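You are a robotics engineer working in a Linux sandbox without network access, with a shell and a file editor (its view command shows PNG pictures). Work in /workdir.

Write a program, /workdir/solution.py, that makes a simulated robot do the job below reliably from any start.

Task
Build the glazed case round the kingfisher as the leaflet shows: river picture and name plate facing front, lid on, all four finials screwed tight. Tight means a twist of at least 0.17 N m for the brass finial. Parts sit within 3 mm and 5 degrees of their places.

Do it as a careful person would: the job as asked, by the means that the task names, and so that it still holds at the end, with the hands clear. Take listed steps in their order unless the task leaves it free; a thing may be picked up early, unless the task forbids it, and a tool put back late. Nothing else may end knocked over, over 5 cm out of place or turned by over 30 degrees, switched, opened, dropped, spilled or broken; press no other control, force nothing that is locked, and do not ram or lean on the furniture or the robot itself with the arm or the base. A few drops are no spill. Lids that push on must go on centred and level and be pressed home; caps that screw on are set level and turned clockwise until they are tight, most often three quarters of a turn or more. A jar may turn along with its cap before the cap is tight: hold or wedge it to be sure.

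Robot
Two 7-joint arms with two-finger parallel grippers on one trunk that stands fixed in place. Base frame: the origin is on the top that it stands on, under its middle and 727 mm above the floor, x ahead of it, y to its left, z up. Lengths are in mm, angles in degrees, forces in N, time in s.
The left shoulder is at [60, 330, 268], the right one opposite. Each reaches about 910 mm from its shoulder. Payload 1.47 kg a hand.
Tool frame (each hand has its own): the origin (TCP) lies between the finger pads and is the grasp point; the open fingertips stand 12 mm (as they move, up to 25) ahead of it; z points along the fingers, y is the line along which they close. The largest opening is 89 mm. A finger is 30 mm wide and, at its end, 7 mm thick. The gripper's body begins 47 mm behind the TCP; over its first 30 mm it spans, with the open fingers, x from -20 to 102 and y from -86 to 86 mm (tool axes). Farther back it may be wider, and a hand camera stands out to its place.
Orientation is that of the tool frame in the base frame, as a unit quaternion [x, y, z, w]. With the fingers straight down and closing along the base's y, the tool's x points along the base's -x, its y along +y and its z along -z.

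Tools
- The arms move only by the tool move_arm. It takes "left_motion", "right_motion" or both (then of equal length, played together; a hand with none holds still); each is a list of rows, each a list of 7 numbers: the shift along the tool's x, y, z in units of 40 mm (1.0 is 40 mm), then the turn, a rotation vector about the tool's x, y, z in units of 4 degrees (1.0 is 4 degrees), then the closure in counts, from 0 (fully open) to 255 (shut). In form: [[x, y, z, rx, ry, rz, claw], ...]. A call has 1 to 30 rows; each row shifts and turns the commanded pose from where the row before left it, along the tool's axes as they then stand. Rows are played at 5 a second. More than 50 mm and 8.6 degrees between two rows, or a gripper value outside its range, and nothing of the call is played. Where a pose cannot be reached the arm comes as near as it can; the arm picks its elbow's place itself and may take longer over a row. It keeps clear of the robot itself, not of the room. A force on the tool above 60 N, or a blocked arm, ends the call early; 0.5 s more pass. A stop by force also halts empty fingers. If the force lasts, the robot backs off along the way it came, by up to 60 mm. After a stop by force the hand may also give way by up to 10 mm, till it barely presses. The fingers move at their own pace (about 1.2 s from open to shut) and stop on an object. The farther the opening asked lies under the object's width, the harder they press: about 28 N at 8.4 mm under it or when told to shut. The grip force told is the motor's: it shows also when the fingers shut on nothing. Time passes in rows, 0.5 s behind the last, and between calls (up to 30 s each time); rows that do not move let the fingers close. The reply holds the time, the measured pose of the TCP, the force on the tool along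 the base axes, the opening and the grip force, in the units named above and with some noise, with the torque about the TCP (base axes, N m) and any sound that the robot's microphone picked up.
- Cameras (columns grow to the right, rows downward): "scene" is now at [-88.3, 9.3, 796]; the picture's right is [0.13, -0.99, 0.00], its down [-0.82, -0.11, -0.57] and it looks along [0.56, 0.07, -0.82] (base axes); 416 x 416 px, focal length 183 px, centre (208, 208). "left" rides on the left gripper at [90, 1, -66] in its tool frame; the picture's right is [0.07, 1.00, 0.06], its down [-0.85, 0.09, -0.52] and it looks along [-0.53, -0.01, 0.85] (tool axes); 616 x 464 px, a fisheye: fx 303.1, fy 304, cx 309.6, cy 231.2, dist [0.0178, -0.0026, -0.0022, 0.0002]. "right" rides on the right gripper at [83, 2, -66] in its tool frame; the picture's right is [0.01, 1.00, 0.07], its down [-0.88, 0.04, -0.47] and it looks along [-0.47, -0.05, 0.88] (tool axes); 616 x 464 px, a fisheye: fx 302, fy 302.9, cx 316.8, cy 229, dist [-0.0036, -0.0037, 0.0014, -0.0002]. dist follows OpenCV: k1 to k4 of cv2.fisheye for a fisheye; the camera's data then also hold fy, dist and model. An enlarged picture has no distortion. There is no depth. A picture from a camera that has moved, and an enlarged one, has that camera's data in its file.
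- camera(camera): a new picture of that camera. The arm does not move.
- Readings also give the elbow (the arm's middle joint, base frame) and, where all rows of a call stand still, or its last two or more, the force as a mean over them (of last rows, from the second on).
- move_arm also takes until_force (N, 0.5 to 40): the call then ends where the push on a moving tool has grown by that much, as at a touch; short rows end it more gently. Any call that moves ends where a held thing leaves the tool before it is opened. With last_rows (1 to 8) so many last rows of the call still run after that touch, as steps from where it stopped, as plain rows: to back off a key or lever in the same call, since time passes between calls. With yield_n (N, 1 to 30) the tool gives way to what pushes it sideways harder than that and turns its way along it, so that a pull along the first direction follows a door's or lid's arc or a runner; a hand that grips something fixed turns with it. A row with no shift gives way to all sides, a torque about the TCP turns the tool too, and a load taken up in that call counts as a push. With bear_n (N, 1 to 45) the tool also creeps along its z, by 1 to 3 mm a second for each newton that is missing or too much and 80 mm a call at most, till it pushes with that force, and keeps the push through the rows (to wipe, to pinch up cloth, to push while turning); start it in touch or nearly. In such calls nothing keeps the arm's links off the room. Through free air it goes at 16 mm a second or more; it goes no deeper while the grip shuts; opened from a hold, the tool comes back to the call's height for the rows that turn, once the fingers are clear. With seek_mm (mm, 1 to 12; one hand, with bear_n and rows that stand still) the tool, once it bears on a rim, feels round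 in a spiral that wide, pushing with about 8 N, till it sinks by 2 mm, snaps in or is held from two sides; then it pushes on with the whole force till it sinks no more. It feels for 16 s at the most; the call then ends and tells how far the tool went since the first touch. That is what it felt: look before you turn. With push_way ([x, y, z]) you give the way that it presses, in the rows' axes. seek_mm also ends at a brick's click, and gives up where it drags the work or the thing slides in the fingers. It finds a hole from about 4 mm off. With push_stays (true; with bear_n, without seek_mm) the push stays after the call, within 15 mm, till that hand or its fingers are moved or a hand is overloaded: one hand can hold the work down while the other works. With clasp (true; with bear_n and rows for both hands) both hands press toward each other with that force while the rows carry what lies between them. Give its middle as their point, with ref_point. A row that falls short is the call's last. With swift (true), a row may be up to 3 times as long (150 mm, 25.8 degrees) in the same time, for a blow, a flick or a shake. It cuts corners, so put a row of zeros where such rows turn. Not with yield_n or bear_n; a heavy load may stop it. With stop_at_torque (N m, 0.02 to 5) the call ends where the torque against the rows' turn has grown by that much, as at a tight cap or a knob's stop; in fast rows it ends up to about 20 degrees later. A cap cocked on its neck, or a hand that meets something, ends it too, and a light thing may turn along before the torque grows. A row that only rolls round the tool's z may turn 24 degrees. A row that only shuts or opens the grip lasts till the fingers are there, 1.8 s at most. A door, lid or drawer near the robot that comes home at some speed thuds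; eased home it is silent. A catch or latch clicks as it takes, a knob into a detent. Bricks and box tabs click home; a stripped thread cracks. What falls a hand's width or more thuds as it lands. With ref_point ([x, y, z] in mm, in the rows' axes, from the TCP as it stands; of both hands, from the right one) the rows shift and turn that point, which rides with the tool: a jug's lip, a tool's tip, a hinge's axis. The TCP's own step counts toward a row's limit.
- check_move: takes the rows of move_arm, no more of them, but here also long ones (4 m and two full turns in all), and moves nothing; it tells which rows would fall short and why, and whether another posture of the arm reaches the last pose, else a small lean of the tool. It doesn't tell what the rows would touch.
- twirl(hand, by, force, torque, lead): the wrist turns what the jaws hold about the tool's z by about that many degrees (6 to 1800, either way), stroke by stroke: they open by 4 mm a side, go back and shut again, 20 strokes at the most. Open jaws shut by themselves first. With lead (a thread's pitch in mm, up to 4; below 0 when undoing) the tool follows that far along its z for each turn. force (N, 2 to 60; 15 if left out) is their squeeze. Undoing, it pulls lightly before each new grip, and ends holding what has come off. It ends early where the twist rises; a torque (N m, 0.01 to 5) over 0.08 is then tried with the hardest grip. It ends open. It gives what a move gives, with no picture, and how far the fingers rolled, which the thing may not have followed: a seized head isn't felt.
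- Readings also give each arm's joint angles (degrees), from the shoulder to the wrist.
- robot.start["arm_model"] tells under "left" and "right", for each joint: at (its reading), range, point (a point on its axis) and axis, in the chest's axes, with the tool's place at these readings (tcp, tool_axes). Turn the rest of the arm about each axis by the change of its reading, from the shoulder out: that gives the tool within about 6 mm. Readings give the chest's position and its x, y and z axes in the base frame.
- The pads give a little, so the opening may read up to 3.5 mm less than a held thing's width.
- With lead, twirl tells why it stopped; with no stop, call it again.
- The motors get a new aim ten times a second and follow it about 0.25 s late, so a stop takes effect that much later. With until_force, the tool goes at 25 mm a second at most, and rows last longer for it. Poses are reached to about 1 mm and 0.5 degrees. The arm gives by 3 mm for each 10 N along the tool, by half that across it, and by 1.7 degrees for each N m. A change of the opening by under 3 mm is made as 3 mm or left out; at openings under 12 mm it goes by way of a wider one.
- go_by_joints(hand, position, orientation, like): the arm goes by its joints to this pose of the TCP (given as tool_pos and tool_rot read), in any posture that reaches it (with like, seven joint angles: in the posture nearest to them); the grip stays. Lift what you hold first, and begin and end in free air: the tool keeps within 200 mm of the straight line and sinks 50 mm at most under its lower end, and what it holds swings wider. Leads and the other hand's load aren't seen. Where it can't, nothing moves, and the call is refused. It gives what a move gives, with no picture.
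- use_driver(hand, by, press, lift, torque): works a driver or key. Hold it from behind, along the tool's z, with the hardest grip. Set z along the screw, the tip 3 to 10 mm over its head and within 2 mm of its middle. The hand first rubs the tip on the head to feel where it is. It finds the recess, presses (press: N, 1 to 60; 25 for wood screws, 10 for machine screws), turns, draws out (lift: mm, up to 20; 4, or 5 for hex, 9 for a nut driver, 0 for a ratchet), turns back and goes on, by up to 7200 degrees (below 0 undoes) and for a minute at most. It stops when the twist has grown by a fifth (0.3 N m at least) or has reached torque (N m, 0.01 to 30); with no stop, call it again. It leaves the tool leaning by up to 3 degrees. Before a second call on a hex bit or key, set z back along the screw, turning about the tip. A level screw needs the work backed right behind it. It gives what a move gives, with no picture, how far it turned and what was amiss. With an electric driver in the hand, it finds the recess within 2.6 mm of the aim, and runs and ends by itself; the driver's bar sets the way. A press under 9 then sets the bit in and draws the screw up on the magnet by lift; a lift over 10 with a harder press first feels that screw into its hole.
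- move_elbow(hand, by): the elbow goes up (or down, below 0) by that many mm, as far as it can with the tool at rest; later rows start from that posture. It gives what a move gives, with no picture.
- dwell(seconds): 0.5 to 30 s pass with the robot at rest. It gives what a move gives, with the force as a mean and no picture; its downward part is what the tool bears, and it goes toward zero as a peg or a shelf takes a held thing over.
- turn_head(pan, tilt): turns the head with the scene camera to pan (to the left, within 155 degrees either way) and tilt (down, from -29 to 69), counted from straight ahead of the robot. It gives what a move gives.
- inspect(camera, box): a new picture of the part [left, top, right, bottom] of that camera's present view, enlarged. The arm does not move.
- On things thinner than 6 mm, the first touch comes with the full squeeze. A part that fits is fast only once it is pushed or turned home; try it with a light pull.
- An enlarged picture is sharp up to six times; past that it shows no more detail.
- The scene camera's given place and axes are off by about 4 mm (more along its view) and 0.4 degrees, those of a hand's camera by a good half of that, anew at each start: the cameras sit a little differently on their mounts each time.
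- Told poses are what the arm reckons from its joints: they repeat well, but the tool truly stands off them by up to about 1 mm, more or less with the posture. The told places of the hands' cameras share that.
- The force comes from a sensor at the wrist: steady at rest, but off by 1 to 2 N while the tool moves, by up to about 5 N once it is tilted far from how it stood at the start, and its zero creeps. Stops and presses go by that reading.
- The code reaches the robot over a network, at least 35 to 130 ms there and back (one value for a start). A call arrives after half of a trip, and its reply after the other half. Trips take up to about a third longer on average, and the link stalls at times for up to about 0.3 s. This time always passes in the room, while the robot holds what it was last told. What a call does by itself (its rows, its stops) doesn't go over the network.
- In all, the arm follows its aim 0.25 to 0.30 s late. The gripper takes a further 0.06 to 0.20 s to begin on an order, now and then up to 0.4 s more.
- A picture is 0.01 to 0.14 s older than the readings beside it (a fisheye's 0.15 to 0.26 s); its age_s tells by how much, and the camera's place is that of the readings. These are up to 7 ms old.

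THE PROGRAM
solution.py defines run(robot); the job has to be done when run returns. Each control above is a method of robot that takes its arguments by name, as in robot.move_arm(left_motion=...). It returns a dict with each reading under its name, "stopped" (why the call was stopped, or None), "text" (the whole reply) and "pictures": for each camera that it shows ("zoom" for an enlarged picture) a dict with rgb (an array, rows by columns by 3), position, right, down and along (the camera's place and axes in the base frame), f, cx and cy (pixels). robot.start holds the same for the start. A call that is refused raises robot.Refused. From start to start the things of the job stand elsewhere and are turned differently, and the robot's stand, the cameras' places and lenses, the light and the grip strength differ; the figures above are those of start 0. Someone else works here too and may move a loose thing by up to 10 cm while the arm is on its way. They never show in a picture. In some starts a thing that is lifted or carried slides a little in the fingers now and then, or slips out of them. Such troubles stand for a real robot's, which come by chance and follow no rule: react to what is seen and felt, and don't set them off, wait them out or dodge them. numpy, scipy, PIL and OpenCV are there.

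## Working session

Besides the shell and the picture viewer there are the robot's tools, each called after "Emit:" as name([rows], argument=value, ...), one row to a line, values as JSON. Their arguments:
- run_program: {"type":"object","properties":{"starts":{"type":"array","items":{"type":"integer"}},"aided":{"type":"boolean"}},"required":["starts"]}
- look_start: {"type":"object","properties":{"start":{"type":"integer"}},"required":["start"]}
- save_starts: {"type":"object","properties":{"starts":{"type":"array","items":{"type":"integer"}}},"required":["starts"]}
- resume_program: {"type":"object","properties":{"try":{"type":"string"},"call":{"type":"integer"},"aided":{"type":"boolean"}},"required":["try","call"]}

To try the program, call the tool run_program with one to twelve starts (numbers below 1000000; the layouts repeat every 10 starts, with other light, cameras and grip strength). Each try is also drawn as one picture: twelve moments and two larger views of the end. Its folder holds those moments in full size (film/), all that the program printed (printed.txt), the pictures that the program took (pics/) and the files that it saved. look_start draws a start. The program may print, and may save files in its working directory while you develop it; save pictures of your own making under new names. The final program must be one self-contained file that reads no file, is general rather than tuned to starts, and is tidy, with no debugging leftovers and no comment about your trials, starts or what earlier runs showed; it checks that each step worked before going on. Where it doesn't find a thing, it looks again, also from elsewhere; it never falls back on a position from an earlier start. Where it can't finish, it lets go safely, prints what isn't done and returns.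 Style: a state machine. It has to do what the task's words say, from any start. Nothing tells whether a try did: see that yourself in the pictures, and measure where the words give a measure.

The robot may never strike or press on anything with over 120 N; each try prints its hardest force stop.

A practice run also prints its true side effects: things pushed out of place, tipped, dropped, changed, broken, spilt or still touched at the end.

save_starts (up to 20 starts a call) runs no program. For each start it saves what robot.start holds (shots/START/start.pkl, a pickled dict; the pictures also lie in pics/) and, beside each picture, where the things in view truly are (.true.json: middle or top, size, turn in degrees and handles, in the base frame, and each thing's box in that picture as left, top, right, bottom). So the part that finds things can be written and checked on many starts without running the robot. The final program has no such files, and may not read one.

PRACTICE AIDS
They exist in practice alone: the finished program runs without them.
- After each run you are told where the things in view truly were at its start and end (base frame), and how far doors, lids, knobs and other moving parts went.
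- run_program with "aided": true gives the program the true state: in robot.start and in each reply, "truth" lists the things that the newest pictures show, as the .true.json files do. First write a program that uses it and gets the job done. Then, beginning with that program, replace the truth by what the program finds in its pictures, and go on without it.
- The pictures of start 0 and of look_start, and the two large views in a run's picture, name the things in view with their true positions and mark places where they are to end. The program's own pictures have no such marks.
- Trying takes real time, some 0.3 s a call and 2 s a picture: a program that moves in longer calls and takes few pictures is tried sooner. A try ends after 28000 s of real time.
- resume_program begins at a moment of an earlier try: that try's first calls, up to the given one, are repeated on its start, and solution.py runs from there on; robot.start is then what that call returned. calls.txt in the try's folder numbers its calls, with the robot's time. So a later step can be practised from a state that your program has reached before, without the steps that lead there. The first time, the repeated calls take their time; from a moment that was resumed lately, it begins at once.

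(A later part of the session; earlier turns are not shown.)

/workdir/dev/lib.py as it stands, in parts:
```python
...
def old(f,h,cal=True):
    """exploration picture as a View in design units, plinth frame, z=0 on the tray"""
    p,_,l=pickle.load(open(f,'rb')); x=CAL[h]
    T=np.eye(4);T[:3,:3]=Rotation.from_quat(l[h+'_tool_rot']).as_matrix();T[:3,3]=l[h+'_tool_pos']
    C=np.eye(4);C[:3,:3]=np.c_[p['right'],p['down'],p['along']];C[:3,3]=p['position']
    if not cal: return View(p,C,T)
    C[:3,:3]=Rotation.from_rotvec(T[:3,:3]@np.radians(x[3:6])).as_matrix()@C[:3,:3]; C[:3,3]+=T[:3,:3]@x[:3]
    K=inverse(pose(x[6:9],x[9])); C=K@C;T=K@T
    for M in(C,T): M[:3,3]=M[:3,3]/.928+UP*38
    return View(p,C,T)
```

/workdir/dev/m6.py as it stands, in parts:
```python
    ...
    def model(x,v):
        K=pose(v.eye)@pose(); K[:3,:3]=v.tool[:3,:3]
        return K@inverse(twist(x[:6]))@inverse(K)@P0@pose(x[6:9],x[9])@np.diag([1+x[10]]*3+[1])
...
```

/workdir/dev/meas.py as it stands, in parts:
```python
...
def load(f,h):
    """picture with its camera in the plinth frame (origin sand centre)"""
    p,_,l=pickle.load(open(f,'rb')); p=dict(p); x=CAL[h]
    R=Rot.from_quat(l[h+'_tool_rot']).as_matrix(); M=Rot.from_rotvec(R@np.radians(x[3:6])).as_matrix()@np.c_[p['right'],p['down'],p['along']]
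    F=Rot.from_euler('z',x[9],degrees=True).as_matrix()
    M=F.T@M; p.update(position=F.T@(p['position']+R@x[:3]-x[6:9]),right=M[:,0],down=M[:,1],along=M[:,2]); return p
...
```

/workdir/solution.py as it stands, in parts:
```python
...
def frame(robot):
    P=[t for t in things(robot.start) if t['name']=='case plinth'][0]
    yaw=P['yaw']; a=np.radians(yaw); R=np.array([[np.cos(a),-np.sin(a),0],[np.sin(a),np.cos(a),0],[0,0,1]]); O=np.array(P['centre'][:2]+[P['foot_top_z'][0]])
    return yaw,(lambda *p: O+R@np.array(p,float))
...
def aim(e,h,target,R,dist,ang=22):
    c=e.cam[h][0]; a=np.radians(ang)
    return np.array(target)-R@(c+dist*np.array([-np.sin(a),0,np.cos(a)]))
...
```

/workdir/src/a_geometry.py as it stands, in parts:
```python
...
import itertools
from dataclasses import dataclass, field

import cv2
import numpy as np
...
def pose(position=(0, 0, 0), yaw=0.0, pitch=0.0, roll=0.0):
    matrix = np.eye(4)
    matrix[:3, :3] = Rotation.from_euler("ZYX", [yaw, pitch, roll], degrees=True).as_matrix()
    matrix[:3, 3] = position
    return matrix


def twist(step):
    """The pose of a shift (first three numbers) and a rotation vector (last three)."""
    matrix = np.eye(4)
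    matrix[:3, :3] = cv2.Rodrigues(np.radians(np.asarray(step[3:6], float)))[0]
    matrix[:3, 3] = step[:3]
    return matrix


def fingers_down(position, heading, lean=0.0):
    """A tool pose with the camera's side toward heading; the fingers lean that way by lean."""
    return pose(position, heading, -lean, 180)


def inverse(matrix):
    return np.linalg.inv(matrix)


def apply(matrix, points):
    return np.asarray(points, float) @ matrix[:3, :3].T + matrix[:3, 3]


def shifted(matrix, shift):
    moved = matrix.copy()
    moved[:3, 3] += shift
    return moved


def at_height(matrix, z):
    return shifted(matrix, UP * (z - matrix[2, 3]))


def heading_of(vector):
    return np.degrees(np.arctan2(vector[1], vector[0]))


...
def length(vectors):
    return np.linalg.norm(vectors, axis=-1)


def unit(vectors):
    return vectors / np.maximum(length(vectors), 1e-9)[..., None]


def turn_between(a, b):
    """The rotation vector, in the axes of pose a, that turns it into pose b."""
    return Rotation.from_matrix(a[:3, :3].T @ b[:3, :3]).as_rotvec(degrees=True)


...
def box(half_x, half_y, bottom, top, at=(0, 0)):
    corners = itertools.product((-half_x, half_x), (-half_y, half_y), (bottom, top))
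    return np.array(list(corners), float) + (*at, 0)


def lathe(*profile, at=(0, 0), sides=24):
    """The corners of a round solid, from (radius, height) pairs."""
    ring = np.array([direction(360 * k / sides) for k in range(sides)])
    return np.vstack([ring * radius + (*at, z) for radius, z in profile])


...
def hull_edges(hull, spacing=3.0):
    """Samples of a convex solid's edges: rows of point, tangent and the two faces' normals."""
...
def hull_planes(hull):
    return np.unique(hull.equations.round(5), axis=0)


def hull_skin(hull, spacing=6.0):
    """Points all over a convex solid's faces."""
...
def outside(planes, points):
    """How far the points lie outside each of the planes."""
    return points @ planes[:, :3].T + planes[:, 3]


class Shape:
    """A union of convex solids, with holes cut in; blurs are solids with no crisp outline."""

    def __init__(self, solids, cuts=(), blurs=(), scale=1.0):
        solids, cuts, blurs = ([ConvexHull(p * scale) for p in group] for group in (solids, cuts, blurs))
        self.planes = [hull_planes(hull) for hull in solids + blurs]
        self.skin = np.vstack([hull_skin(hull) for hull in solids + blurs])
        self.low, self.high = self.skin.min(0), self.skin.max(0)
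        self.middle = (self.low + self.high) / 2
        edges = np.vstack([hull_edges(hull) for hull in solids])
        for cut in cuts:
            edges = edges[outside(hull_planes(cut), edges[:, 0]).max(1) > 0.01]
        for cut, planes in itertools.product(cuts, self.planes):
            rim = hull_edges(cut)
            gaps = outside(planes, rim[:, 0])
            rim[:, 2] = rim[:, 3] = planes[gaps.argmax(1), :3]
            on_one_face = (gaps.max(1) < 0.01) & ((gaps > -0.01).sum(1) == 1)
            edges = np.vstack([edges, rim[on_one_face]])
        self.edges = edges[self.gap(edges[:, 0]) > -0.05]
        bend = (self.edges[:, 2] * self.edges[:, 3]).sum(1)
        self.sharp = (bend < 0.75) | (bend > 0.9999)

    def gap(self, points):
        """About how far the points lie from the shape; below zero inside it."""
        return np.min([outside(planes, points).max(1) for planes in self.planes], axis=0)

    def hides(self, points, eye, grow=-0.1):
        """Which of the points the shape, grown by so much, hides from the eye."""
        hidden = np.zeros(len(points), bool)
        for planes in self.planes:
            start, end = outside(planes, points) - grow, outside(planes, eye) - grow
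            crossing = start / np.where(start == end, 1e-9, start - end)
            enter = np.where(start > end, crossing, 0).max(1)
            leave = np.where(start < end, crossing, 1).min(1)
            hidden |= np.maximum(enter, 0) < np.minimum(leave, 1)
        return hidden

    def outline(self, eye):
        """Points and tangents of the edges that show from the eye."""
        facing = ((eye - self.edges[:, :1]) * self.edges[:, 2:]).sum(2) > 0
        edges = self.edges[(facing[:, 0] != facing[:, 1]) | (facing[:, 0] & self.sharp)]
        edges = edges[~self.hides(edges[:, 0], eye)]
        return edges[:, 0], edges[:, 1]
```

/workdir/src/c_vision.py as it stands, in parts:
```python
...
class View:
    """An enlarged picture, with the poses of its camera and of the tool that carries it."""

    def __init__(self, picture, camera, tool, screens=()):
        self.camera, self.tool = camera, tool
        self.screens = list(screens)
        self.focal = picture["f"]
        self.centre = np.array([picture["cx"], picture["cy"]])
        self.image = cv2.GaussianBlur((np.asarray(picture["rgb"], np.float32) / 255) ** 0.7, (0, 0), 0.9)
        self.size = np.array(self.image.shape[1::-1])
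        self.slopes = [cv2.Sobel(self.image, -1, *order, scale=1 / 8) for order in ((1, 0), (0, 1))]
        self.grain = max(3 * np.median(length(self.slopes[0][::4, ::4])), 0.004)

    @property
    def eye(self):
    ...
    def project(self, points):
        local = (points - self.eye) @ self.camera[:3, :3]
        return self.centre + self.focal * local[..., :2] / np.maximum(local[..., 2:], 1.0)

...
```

View /workdir/pics/m.png

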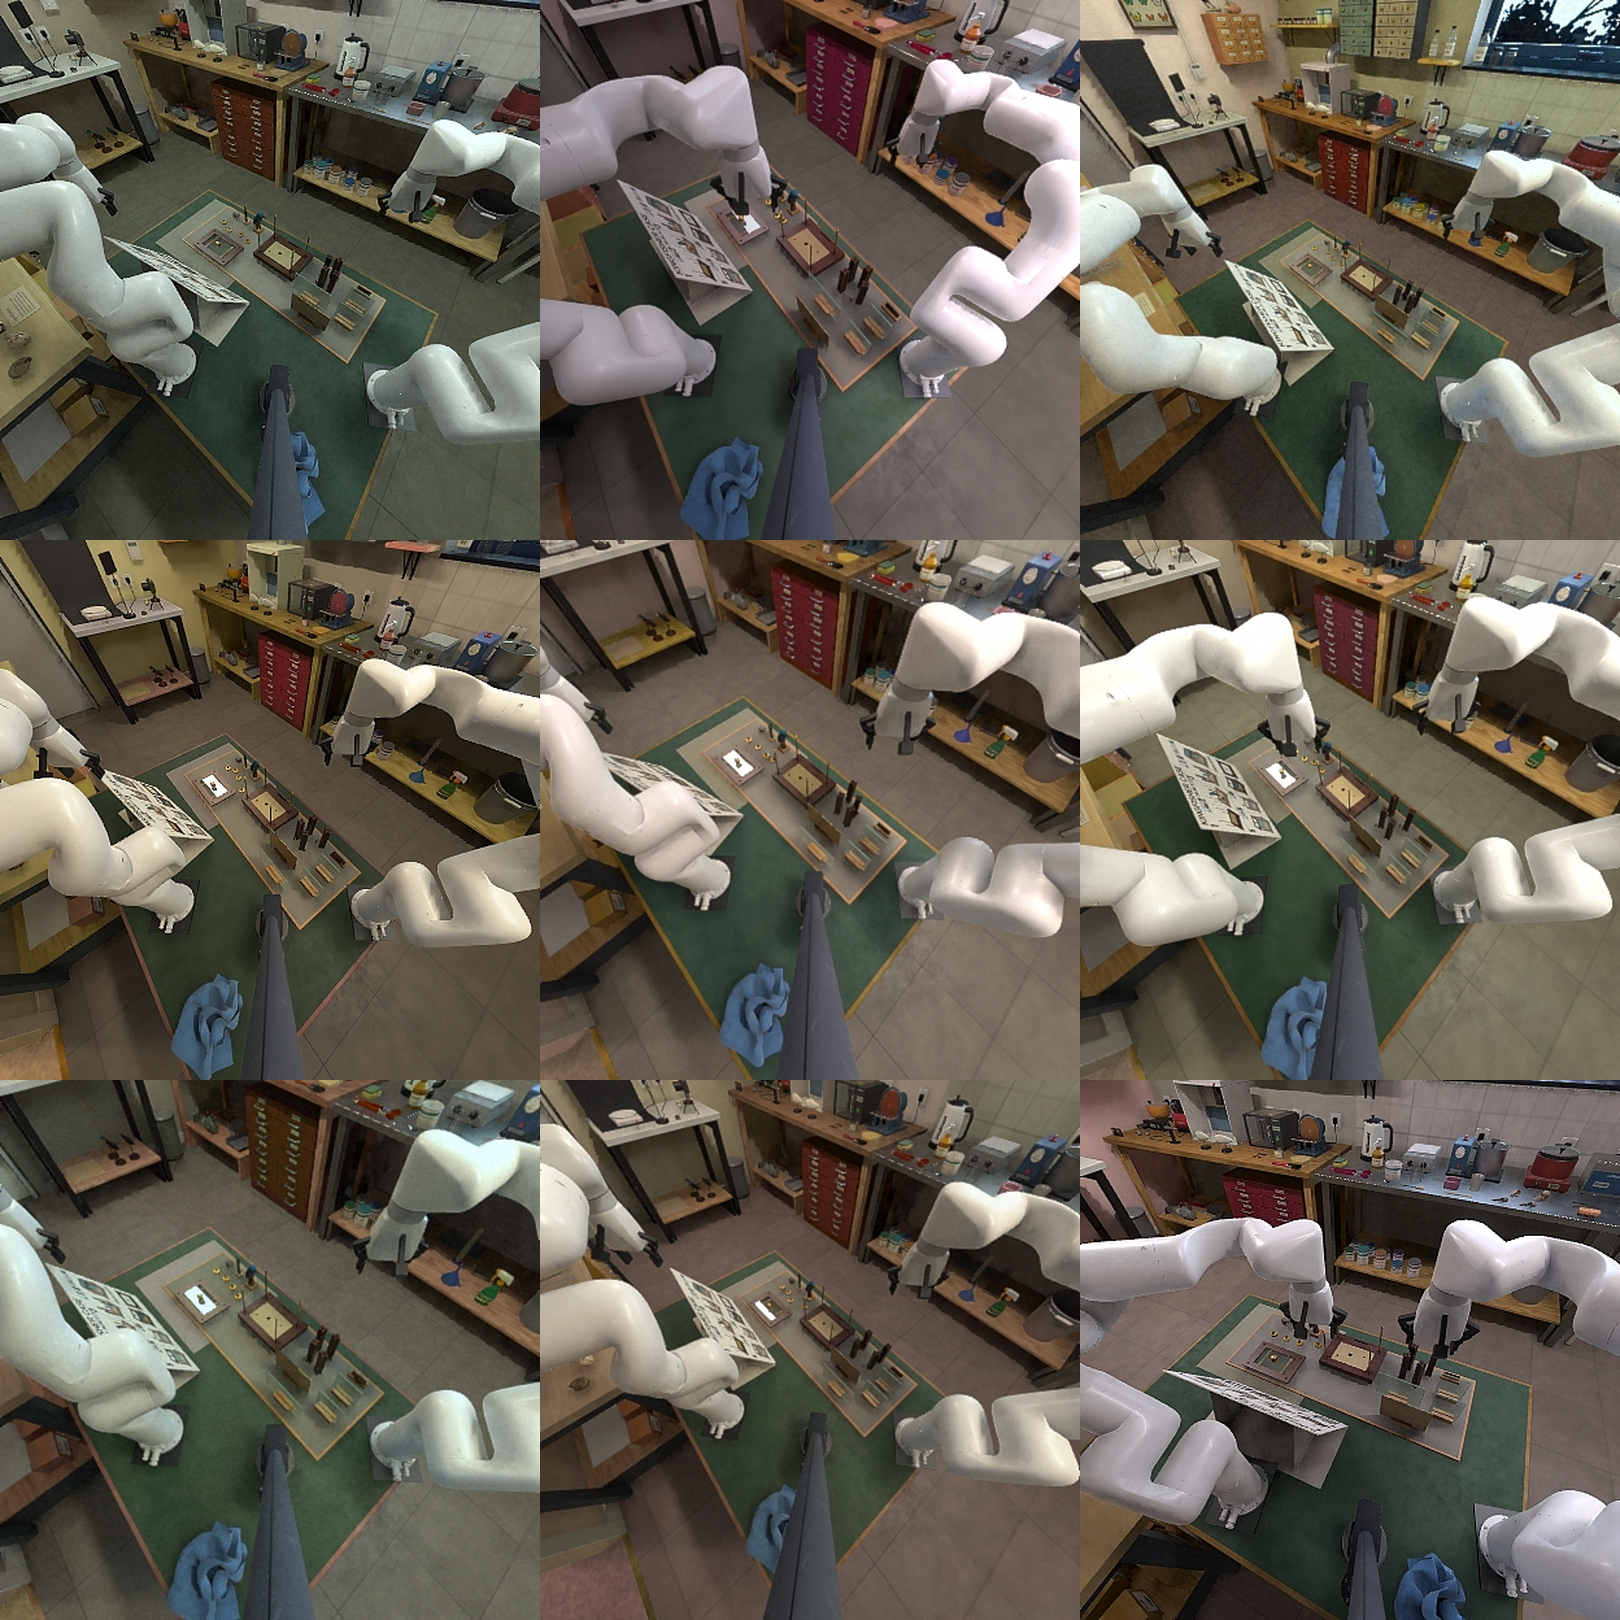

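```bash
cd /workdir && python - <<'E'
import re
s=open('src/a_geometry.py').read()
s=s.replace("from dataclasses import dataclass, field\n","from dataclasses import dataclass, field\nfrom functools import cached_property, lru_cache\n")
i=s.index("class Shape:")
s=s[:i]+'''class Shape:
    """A union of convex solids, with holes cut in; blurs are solids with no crisp outline."""

    def __init__(self, solids, cuts=(), blurs=(), scale=1.0, clear=False):
        self.solids, self.cuts, self.blurs = (
            [ConvexHull(np.asarray(points) * scale) for points in group] for group in (solids, cuts, blurs))
        self.clear = clear
        self.planes = [hull_planes(hull) for hull in self.solids + self.blurs]
        self.corners = np.vstack([hull.points for hull in self.solids + self.blurs])
        self.low, self.high = self.corners.min(0), self.corners.max(0)
        self.middle = (self.low + self.high) / 2

    @cached_property
    def skin(self):
        return np.vstack([hull_skin(hull) for hull in self.solids + self.blurs])

    @cached_property
    def edges(self):
        edges = np.vstack([hull_edges(hull) for hull in self.solids])
        for cut in self.cuts:
            edges = edges[outside(hull_planes(cut), edges[:, 0]).max(1) > 0.01]
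        for cut, planes in itertools.product(self.cuts, self.planes):
            rim = hull_edges(cut)
            gaps = outside(planes, rim[:, 0])
            rim[:, 2] = rim[:, 3] = planes[gaps.argmax(1), :3]
            on_one_face = (gaps.max(1) < 0.01) & ((gaps > -0.01).sum(1) == 1)
            edges = np.vstack([edges, rim[on_one_face]])
        return edges[self.gap(edges[:, 0]) > -0.05]

    def gap(self, points):
        """About how far the points lie from the shape; below zero inside it."""
        return np.min([outside(planes, points).max(1) for planes in self.planes], axis=0)

    def hides(self, points, eye, grow=-0.1):
        """Which of the points the shape, grown by so much, hides from the eye."""
        hidden = np.zeros(len(points), bool)
        for planes in self.planes:
            start, end = outside(planes, points) - grow, outside(planes, eye) - grow
            if not self.clear and end.max() > 0:
                crossing = start / np.where(start == end, 1e-9, start - end)
                enter = np.where(start > end, crossing, 0).max(1)
                leave = np.where(start < end, crossing, 1).min(1)
                hidden |= np.maximum(enter, 0) < np.minimum(leave, 1)
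        return hidden

    def outline(self, eye):
        """Points and tangents of the edges that show from the eye."""
        facing = ((eye - self.edges[:, :1]) * self.edges[:, 2:]).sum(2) > 0
        bend = (self.edges[:, 2] * self.edges[:, 3]).sum(1)
        crisp = (bend < 0.75) | (bend > 0.9999)
        edges = self.edges[(facing[:, 0] != facing[:, 1]) | (facing[:, 0] & crisp)]
        edges = edges[~self.hides(edges[:, 0], eye)]
        return edges[:, 0], edges[:, 1]


'''
open('src/a_geometry.py','w').write(s)
E
cat > src/e_arm.py <<'E'
# ---------------------------------------------------------------------------------- the robot

WIDEST = 88.9


class Setback(Exception):
    """A step did not work."""


@lru_cache(maxsize=None)
def hand_shape(opening):
    """The gripper and its camera in the tool frame."""
    pad = opening / 2
    tip = np.sqrt(55 ** 2 - (pad - 9) ** 2) - 30.4

    def slab(*rows):
        return np.array([(sign * x, y, z) for x, ys, z in rows for y in ys for sign in (-1, 1)])

    finger = [
        slab((12, (pad, pad + 7), tip), (15, (pad, pad + 7), tip - 3), (15, (pad, pad + 7), tip - 43)),
        slab((9, (pad, pad + 13), tip - 7), (9, (pad, pad + 13), tip - 43)),
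        slab((17, (pad + 5, pad + 19), tip - 39), (17, (12,), -76), (13, (pad + 35,), tip - 58),
             (13, (59 + 0.3 * opening,), -70), (13, (50,), -100)),
    ]
    body = [
        slab((20, (-30, 30), -47), (25, (-50, 50), -77), (38, (-52, 52), -100), (38, (-52, 52), -150)),
        box(14, 25, -120, -85, (-43, 0)),
        box(18, 15, -85, -48, (86, 1)),
        box(37, 15, -150, -85, (67, 1)),
        lathe((45, -150), (45, -250), sides=8),
    ]
    return Shape(finger + [solid * (1, -1, 1) for solid in finger] + body)


def camera_pose(picture):
    matrix = pose(picture["position"])
    axes = np.column_stack([picture["right"], picture["down"], picture["along"]])
    matrix[:3, :3] = Rotation.from_matrix(axes).as_matrix()
    return matrix


def numbers(values):
    return [float(value) for value in values]


class Chain:
    """The joints of one arm."""

    FREE = [0, 1, 3, 4, 5, 6]

    def __init__(self, model, chest):
        self.zero, self.range = np.array(model["at"]), np.array(model["range"])
        self.points, self.axes = np.array(model["point"]) + chest, unit(np.array(model["axis"]))
        self.tool = pose(np.array(model["tcp"]) + chest)
        self.tool[:3, :3] = np.transpose(model["tool_axes"])
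        self.shoulder = self.points[0]

    def forward(self, joints):
        """The tool's pose, and a point and the axis of each joint."""
        turn, shift, points, axes = np.eye(3), np.zeros(3), [], []
        for point, axis, angle in zip(self.points, self.axes, np.radians(joints - self.zero)):
            points.append(turn @ point + shift)
            axes.append(turn @ axis)
            turn = turn @ cv2.Rodrigues(axis * angle)[0]
            shift = points[-1] - turn @ point
        moved = np.eye(4)
        moved[:3, :3], moved[:3, 3] = turn, shift
        return moved @ self.tool, np.array(points), np.array(axes)

    def solve(self, target, margin=3.0):
        """Joint angles, elbow up and off their limits, that reach the target; or None."""
        joints = np.array([heading_of(target[:3, 3] - self.shoulder) * self.axes[0, 2], 10, 0, 100, 0, 70, 0])
        tool, _, axes = self.forward(joints)
        x, wanted = tool[:3, 1], target[:3, 1]
        joints[6] = np.degrees(np.arctan2(np.cross(x, wanted) @ axes[6], x @ wanted))
        for _ in range(30):
            tool, points, axes = self.forward(joints)
            miss = np.r_[target[:3, 3] - tool[:3, 3], 200 * cv2.Rodrigues(target[:3, :3] @ tool[:3, :3].T)[0][:, 0]]
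            if length(miss) < 0.3:
                joints = (joints + 177) % 360 - 177
                inside = (joints > self.range[:, 0] + margin) & (joints < self.range[:, 1] - margin)
                return joints if inside.all() else None
            jacobian = np.r_[np.cross(axes, tool[:3, 3] - points).T, 200 * axes.T][:, self.FREE]
            step = jacobian.T @ np.linalg.solve(jacobian @ jacobian.T + 25 * np.eye(6), miss)
            joints[self.FREE] += np.degrees(step) * min(1, 0.4 / np.abs(step).max())
        return None


class Arm:
    """One arm with its gripper and camera. aim is the pose that it was last told to take."""

    def __init__(self, robot, side, readings):
        self.robot, self.side, self.readings = robot, side, readings
        self.chain = Chain(readings["arm_model"][side], np.array(readings["chest position"]))
        picture = readings["pictures"][side]
        self.lens = picture["f"], np.array([picture["cx"], picture["cy"]]), np.array(picture["rgb"].shape[1::-1])
        self.mount = inverse(self.tool) @ camera_pose(picture)
        self.correction = np.eye(4)
        self.aim, self.opening = self.tool, WIDEST
        self.other = None

    def read(self, name):
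        return np.array(self.readings[f"{self.side}_{name}"], float)

    @property
    def tool(self):
        matrix = pose(self.read("tool_pos"))
        matrix[:3, :3] = Rotation.from_quat(self.read("tool_rot")).as_matrix()
        return matrix

    @property
    def width(self):
        return float(self.read("width"))

    @property
    def holding(self):
        return self.opening == 0 and self.width > 1.0

    def outward(self, point):
        """The heading from the shoulder to a point."""
        return heading_of(point - self.chain.shoulder)

    def call(self, control, **arguments):
        """Work a control; returns why it was stopped, or None."""
        held = self.holding
        try:
            reply = getattr(self.robot, control)(**arguments)
        except self.robot.Refused as refusal:
            raise Setback(f"{control} was refused: {refusal}") from refusal
        self.readings.update(reply)
        if held and not self.holding and "left the tool" in reply["text"]:
            self.aim = self.tool
            raise Setback("the part slipped out of the fingers")
        return reply["stopped"]

    def play(self, rows, **options):
        claw = 255 * (1 - self.opening / WIDEST)
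        return self.call("move_arm", **{f"{self.side}_motion": [numbers([*row, claw]) for row in rows]}, **options)

    def grip(self, opening):
        if opening != self.opening:
            self.opening = min(opening, WIDEST)
            self.play([np.zeros(6)])

    def glide(self, target, speed=150.0, touch=None):
        """Go straight to the target. With touch (N), returns whether something was met on the way."""
        start = self.aim
        shift, turn = target[:3, 3] - start[:3, 3], turn_between(start, target)
        count = int(np.clip(np.ceil(max(5 * length(shift) / speed, length(turn) / 6)), 1, 30))
        rows = [np.r_[shift @ (start @ twist(np.r_[0, 0, 0, turn * k / count]))[:3, :3] / 40, turn / 4] / count
                for k in range(count)]
        stopped = self.play(rows, **({"until_force": touch} if touch else {}))
        if not stopped:
            self.aim = target
        elif touch and "as much as was asked" in stopped:
            share = np.clip((self.tool[:3, 3] - start[:3, 3]) @ shift / max(shift @ shift, 1e-6), 0, 1)
            self.aim = shifted(start @ twist(np.r_[0, 0, 0, turn * share]), shift * share)
        else:
            self.aim = self.tool
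            raise Setback(stopped)
        if length(self.tool[:3, 3] - self.aim[:3, 3]) > 6:
            self.aim = self.tool
            raise Setback("the arm fell short")
        return bool(stopped)

    def trim(self, target):
        """Make up for the joints' friction till the tool stands right over the target."""
        for _ in range(4):
            miss = (target[:3, 3] - self.tool[:3, 3]) * (1, 1, 0)
            if length(miss) < 0.3:
                return
            self.glide(shifted(self.aim, miss))

    def rise(self, height):
        if self.aim[2, 3] < height - 1:
            self.glide(at_height(self.aim, height))

    def swing(self, target):
        """Go through free air by the joints, so that the elbow stays up."""
        joints = self.chain.solve(target)
        if joints is None:
            raise Setback("a pose is out of reach")
        stopped = self.call("go_by_joints", hand=self.side, position=numbers(target[:3, 3]), like=numbers(joints),
                            orientation=numbers(Rotation.from_matrix(target[:3, :3]).as_quat()))
        self.aim = self.tool if stopped else target
        if stopped:
            raise Setback(stopped)

    def vantage(self, point, heading, slant, distance):
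        """The tool pose from which the camera sees the point, slant off the vertical toward heading."""
        tool = fingers_down((0, 0, 0), heading, 22 - slant)
        eye = point + distance * pose(yaw=heading, pitch=slant)[:3, 2]
        return shifted(tool, eye - apply(tool, self.mount[:3, 3]))

    def look(self, points, margin=6.0):
        """An enlarged picture that takes in the points, and margin round them."""
        focal, centre, size = self.lens
        local = apply(inverse(self.tool @ self.mount), points)
        pixels = centre + focal * unit(local[:, :2]) * np.arctan2(length(local[:, :2]), local[:, 2])[:, None]
        rim = (focal * margin / length(local))[:, None]
        low, high = np.clip([(pixels - rim).min(0), (pixels + rim).max(0)], centre - 200, centre + (200, 170))
        half = np.clip((high - low).max() / 2, 52, 170)
        middle = np.clip((low + high) / 2, half, size - half)
        self.call("inspect", camera=self.side, box=[int(edge) for edge in np.r_[middle - half, middle + half]])
        picture = self.readings["pictures"]["zoom"]
        hands = [(hand_shape(round(arm.width)), arm.tool) for arm in (self, self.other)]
        return View(picture, camera_pose(picture) @ self.correction, hands)


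E
python - <<'E'
s=open('/workdir/src/c_vision.py').read()
s=s.replace('''    """An enlarged picture, with the poses of its camera and of the tool that carries it."""

    def __init__(self, picture, camera, tool, screens=()):
        self.camera, self.tool = camera, tool
        self.screens = list(screens)
''','''    """An enlarged picture, with its camera's pose and the (shape, pose) of what stands in its way."""

    def __init__(self, picture, camera, screens=()):
        self.camera, self.screens = camera, list(screens)
''')
open('/workdir/src/c_vision.py','w').write(s)
s=open('/workdir/dev/lib.py').read()
s=s.replace("return View(p,C,T)","return View(p,C)")
open('/workdir/dev/lib.py','w').write(s)
E
cat > dev/e7.py <<'E'
import pickle,time
np.set_printoptions(precision=1,suppress=True,linewidth=170)
def run(robot):
    t0=time.time(); print('clock',time.strftime('%H:%M:%S'))
    rd=dict(robot.start); L,R=Arm(robot,'left',rd),Arm(robot,'right',rd); L.other,R.other=R,L
    T=rd['truth']; T=T['things'] if isinstance(T,dict) else T
    P=[t for t in T if t['name']=='case plinth'][0]; s=P['size'][0]/216
    K=pose(P['centre'][:2]+[P['foot_top_z'][0]],P['yaw'])@pose((0,8*s,0))
    rec=[]
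    def keep(a,tag):
        rec.append(dict(tag=tag,side=a and a.side,pic=rd['pictures']['zoom'],tools={b.side:(b.tool,b.width) for b in(L,R)},truth=rd.get('truth')))
    def rest(a):
        p=a.chain.shoulder*(1,1,0)+(330,np.sign(a.chain.shoulder[1])*90,400); a.swing(fingers_down(p,a.outward(p)))
    sc=robot.start['pictures']['scene']; v=View(sc,camera_pose(sc)); u=v.project(np.array([480,40,0.])); L.call('inspect',camera='scene',box=[int(c) for c in np.r_[u-70,u+70]]); keep(None,'scene')
    print([k for k in robot.inspect(camera='scene',box=[0,0,100,100])])
    for a in(L,R): a.rise(380)
    for a in(L,R): rest(a)
    def orbit(a,tag,c,pts,lst):
        for turn,slant,dist in lst:
            T=a.vantage(c,a.outward(c)+turn,slant,dist)
            try: a.swing(T)
            except Setback as e: print(tag,a.side,turn,slant,T[:3,3],e); continue
            a.play([np.zeros(6)]) if False else None
            a.look(pts); keep(a,tag)
    for a,x in((L,265),(R,-280)):
        pts=apply(K,s*np.r_[box(108,80,0,38,(0,-8)),box(85,52,0,186)])
        orbit(a,'cal',apply(K,(0,0,70)),pts,[(-150,32,330),(-80,32,330),(-60,0,280),(0,15,290),(80,32,330),(150,10,280)])
        pts=apply(K,s*np.r_[box(135,150,0,1,(x,50)),box(110,125,100,101,(x,50))])
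        orbit(a,'survey',apply(K,(x*s,50*s,40)),pts,[(135,20,400),(45,20,400),(-45,20,400),(-135,20,400)])
        c=apply(K,(0,0,215)); h=min((P['yaw']+45+90*k for k in range(-4,4)),key=lambda h:abs(h-90*np.sign(a.chain.shoulder[1])))
        orbit(a,'watch',c,apply(K,box(85,52,120,300)),[(h-a.outward(c),80,385)])
        print(a.side,a.tool[:3,3],a.read('joint angles'))
        rest(a)
    pickle.dump(rec,open('rec.pkl','wb')); print('real',time.time()-t0,'sim',rd['time'])
E
cat src/a_*.py src/c_*.py src/e_*.py dev/e7.py > solution.py; python - <<'E'
exec(open('/workdir/dev/lib.py').read())
st=pickle.load(open('/workdir/shots/7/start.pkl','rb'))
a=Arm(None,'left',st); print(fingers_down((0,0,0),0,20)); 
for turn,slant,d in [(-150,32,330),(-80,32,330),(-60,0,280),(0,15,290),(80,32,330),(150,10,280)]:
    c=np.array([530,0,70.]); T=a.vantage(c,a.outward(c)+turn,slant,d); t=time.time(); print(T[:3,3],a.chain.solve(T),time.time()-t, apply(T,hand_shape(89).corners)[:,2].min())
E
```

```text
[[ 0.94 -0.    0.34  0.  ]
 [ 0.   -1.   -0.    0.  ]
 [ 0.34  0.   -0.94  0.  ]
 [ 0.    0.    0.    1.  ]]
[451.4    5.45 297.24] [  42.13   -0.73    0.    108.62   -6.68   64.26 -140.44] 0.0019593238830566406 283.72711978191967
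[497.99 -72.   297.24] [ 46.34  28.14   0.    67.48  -9.31  88.08 -68.11] 0.0007386207580566406 283.7271197819196
[536.22  53.27 254.46] [ 22.5    9.34   0.   104.66  24.04  61.34 -83.37] 0.0006794929504394531 239.20015284362384
[529.67   2.06 271.71] [34.9  13.16  0.   95.13  0.02 64.72 -0.17] 0.0005199909210205078 258.724420817913
[584.7   56.71 297.24] [23.68 27.38  0.   68.62  9.32 87.71 67.94] 0.0006673336029052734 283.7271197819196
[537.4  -19.46 260.97] [ 38.47  35.66   0.    60.38  -5.35  94.7  153.47] 0.0006418228149414062 247.11642563729234
```

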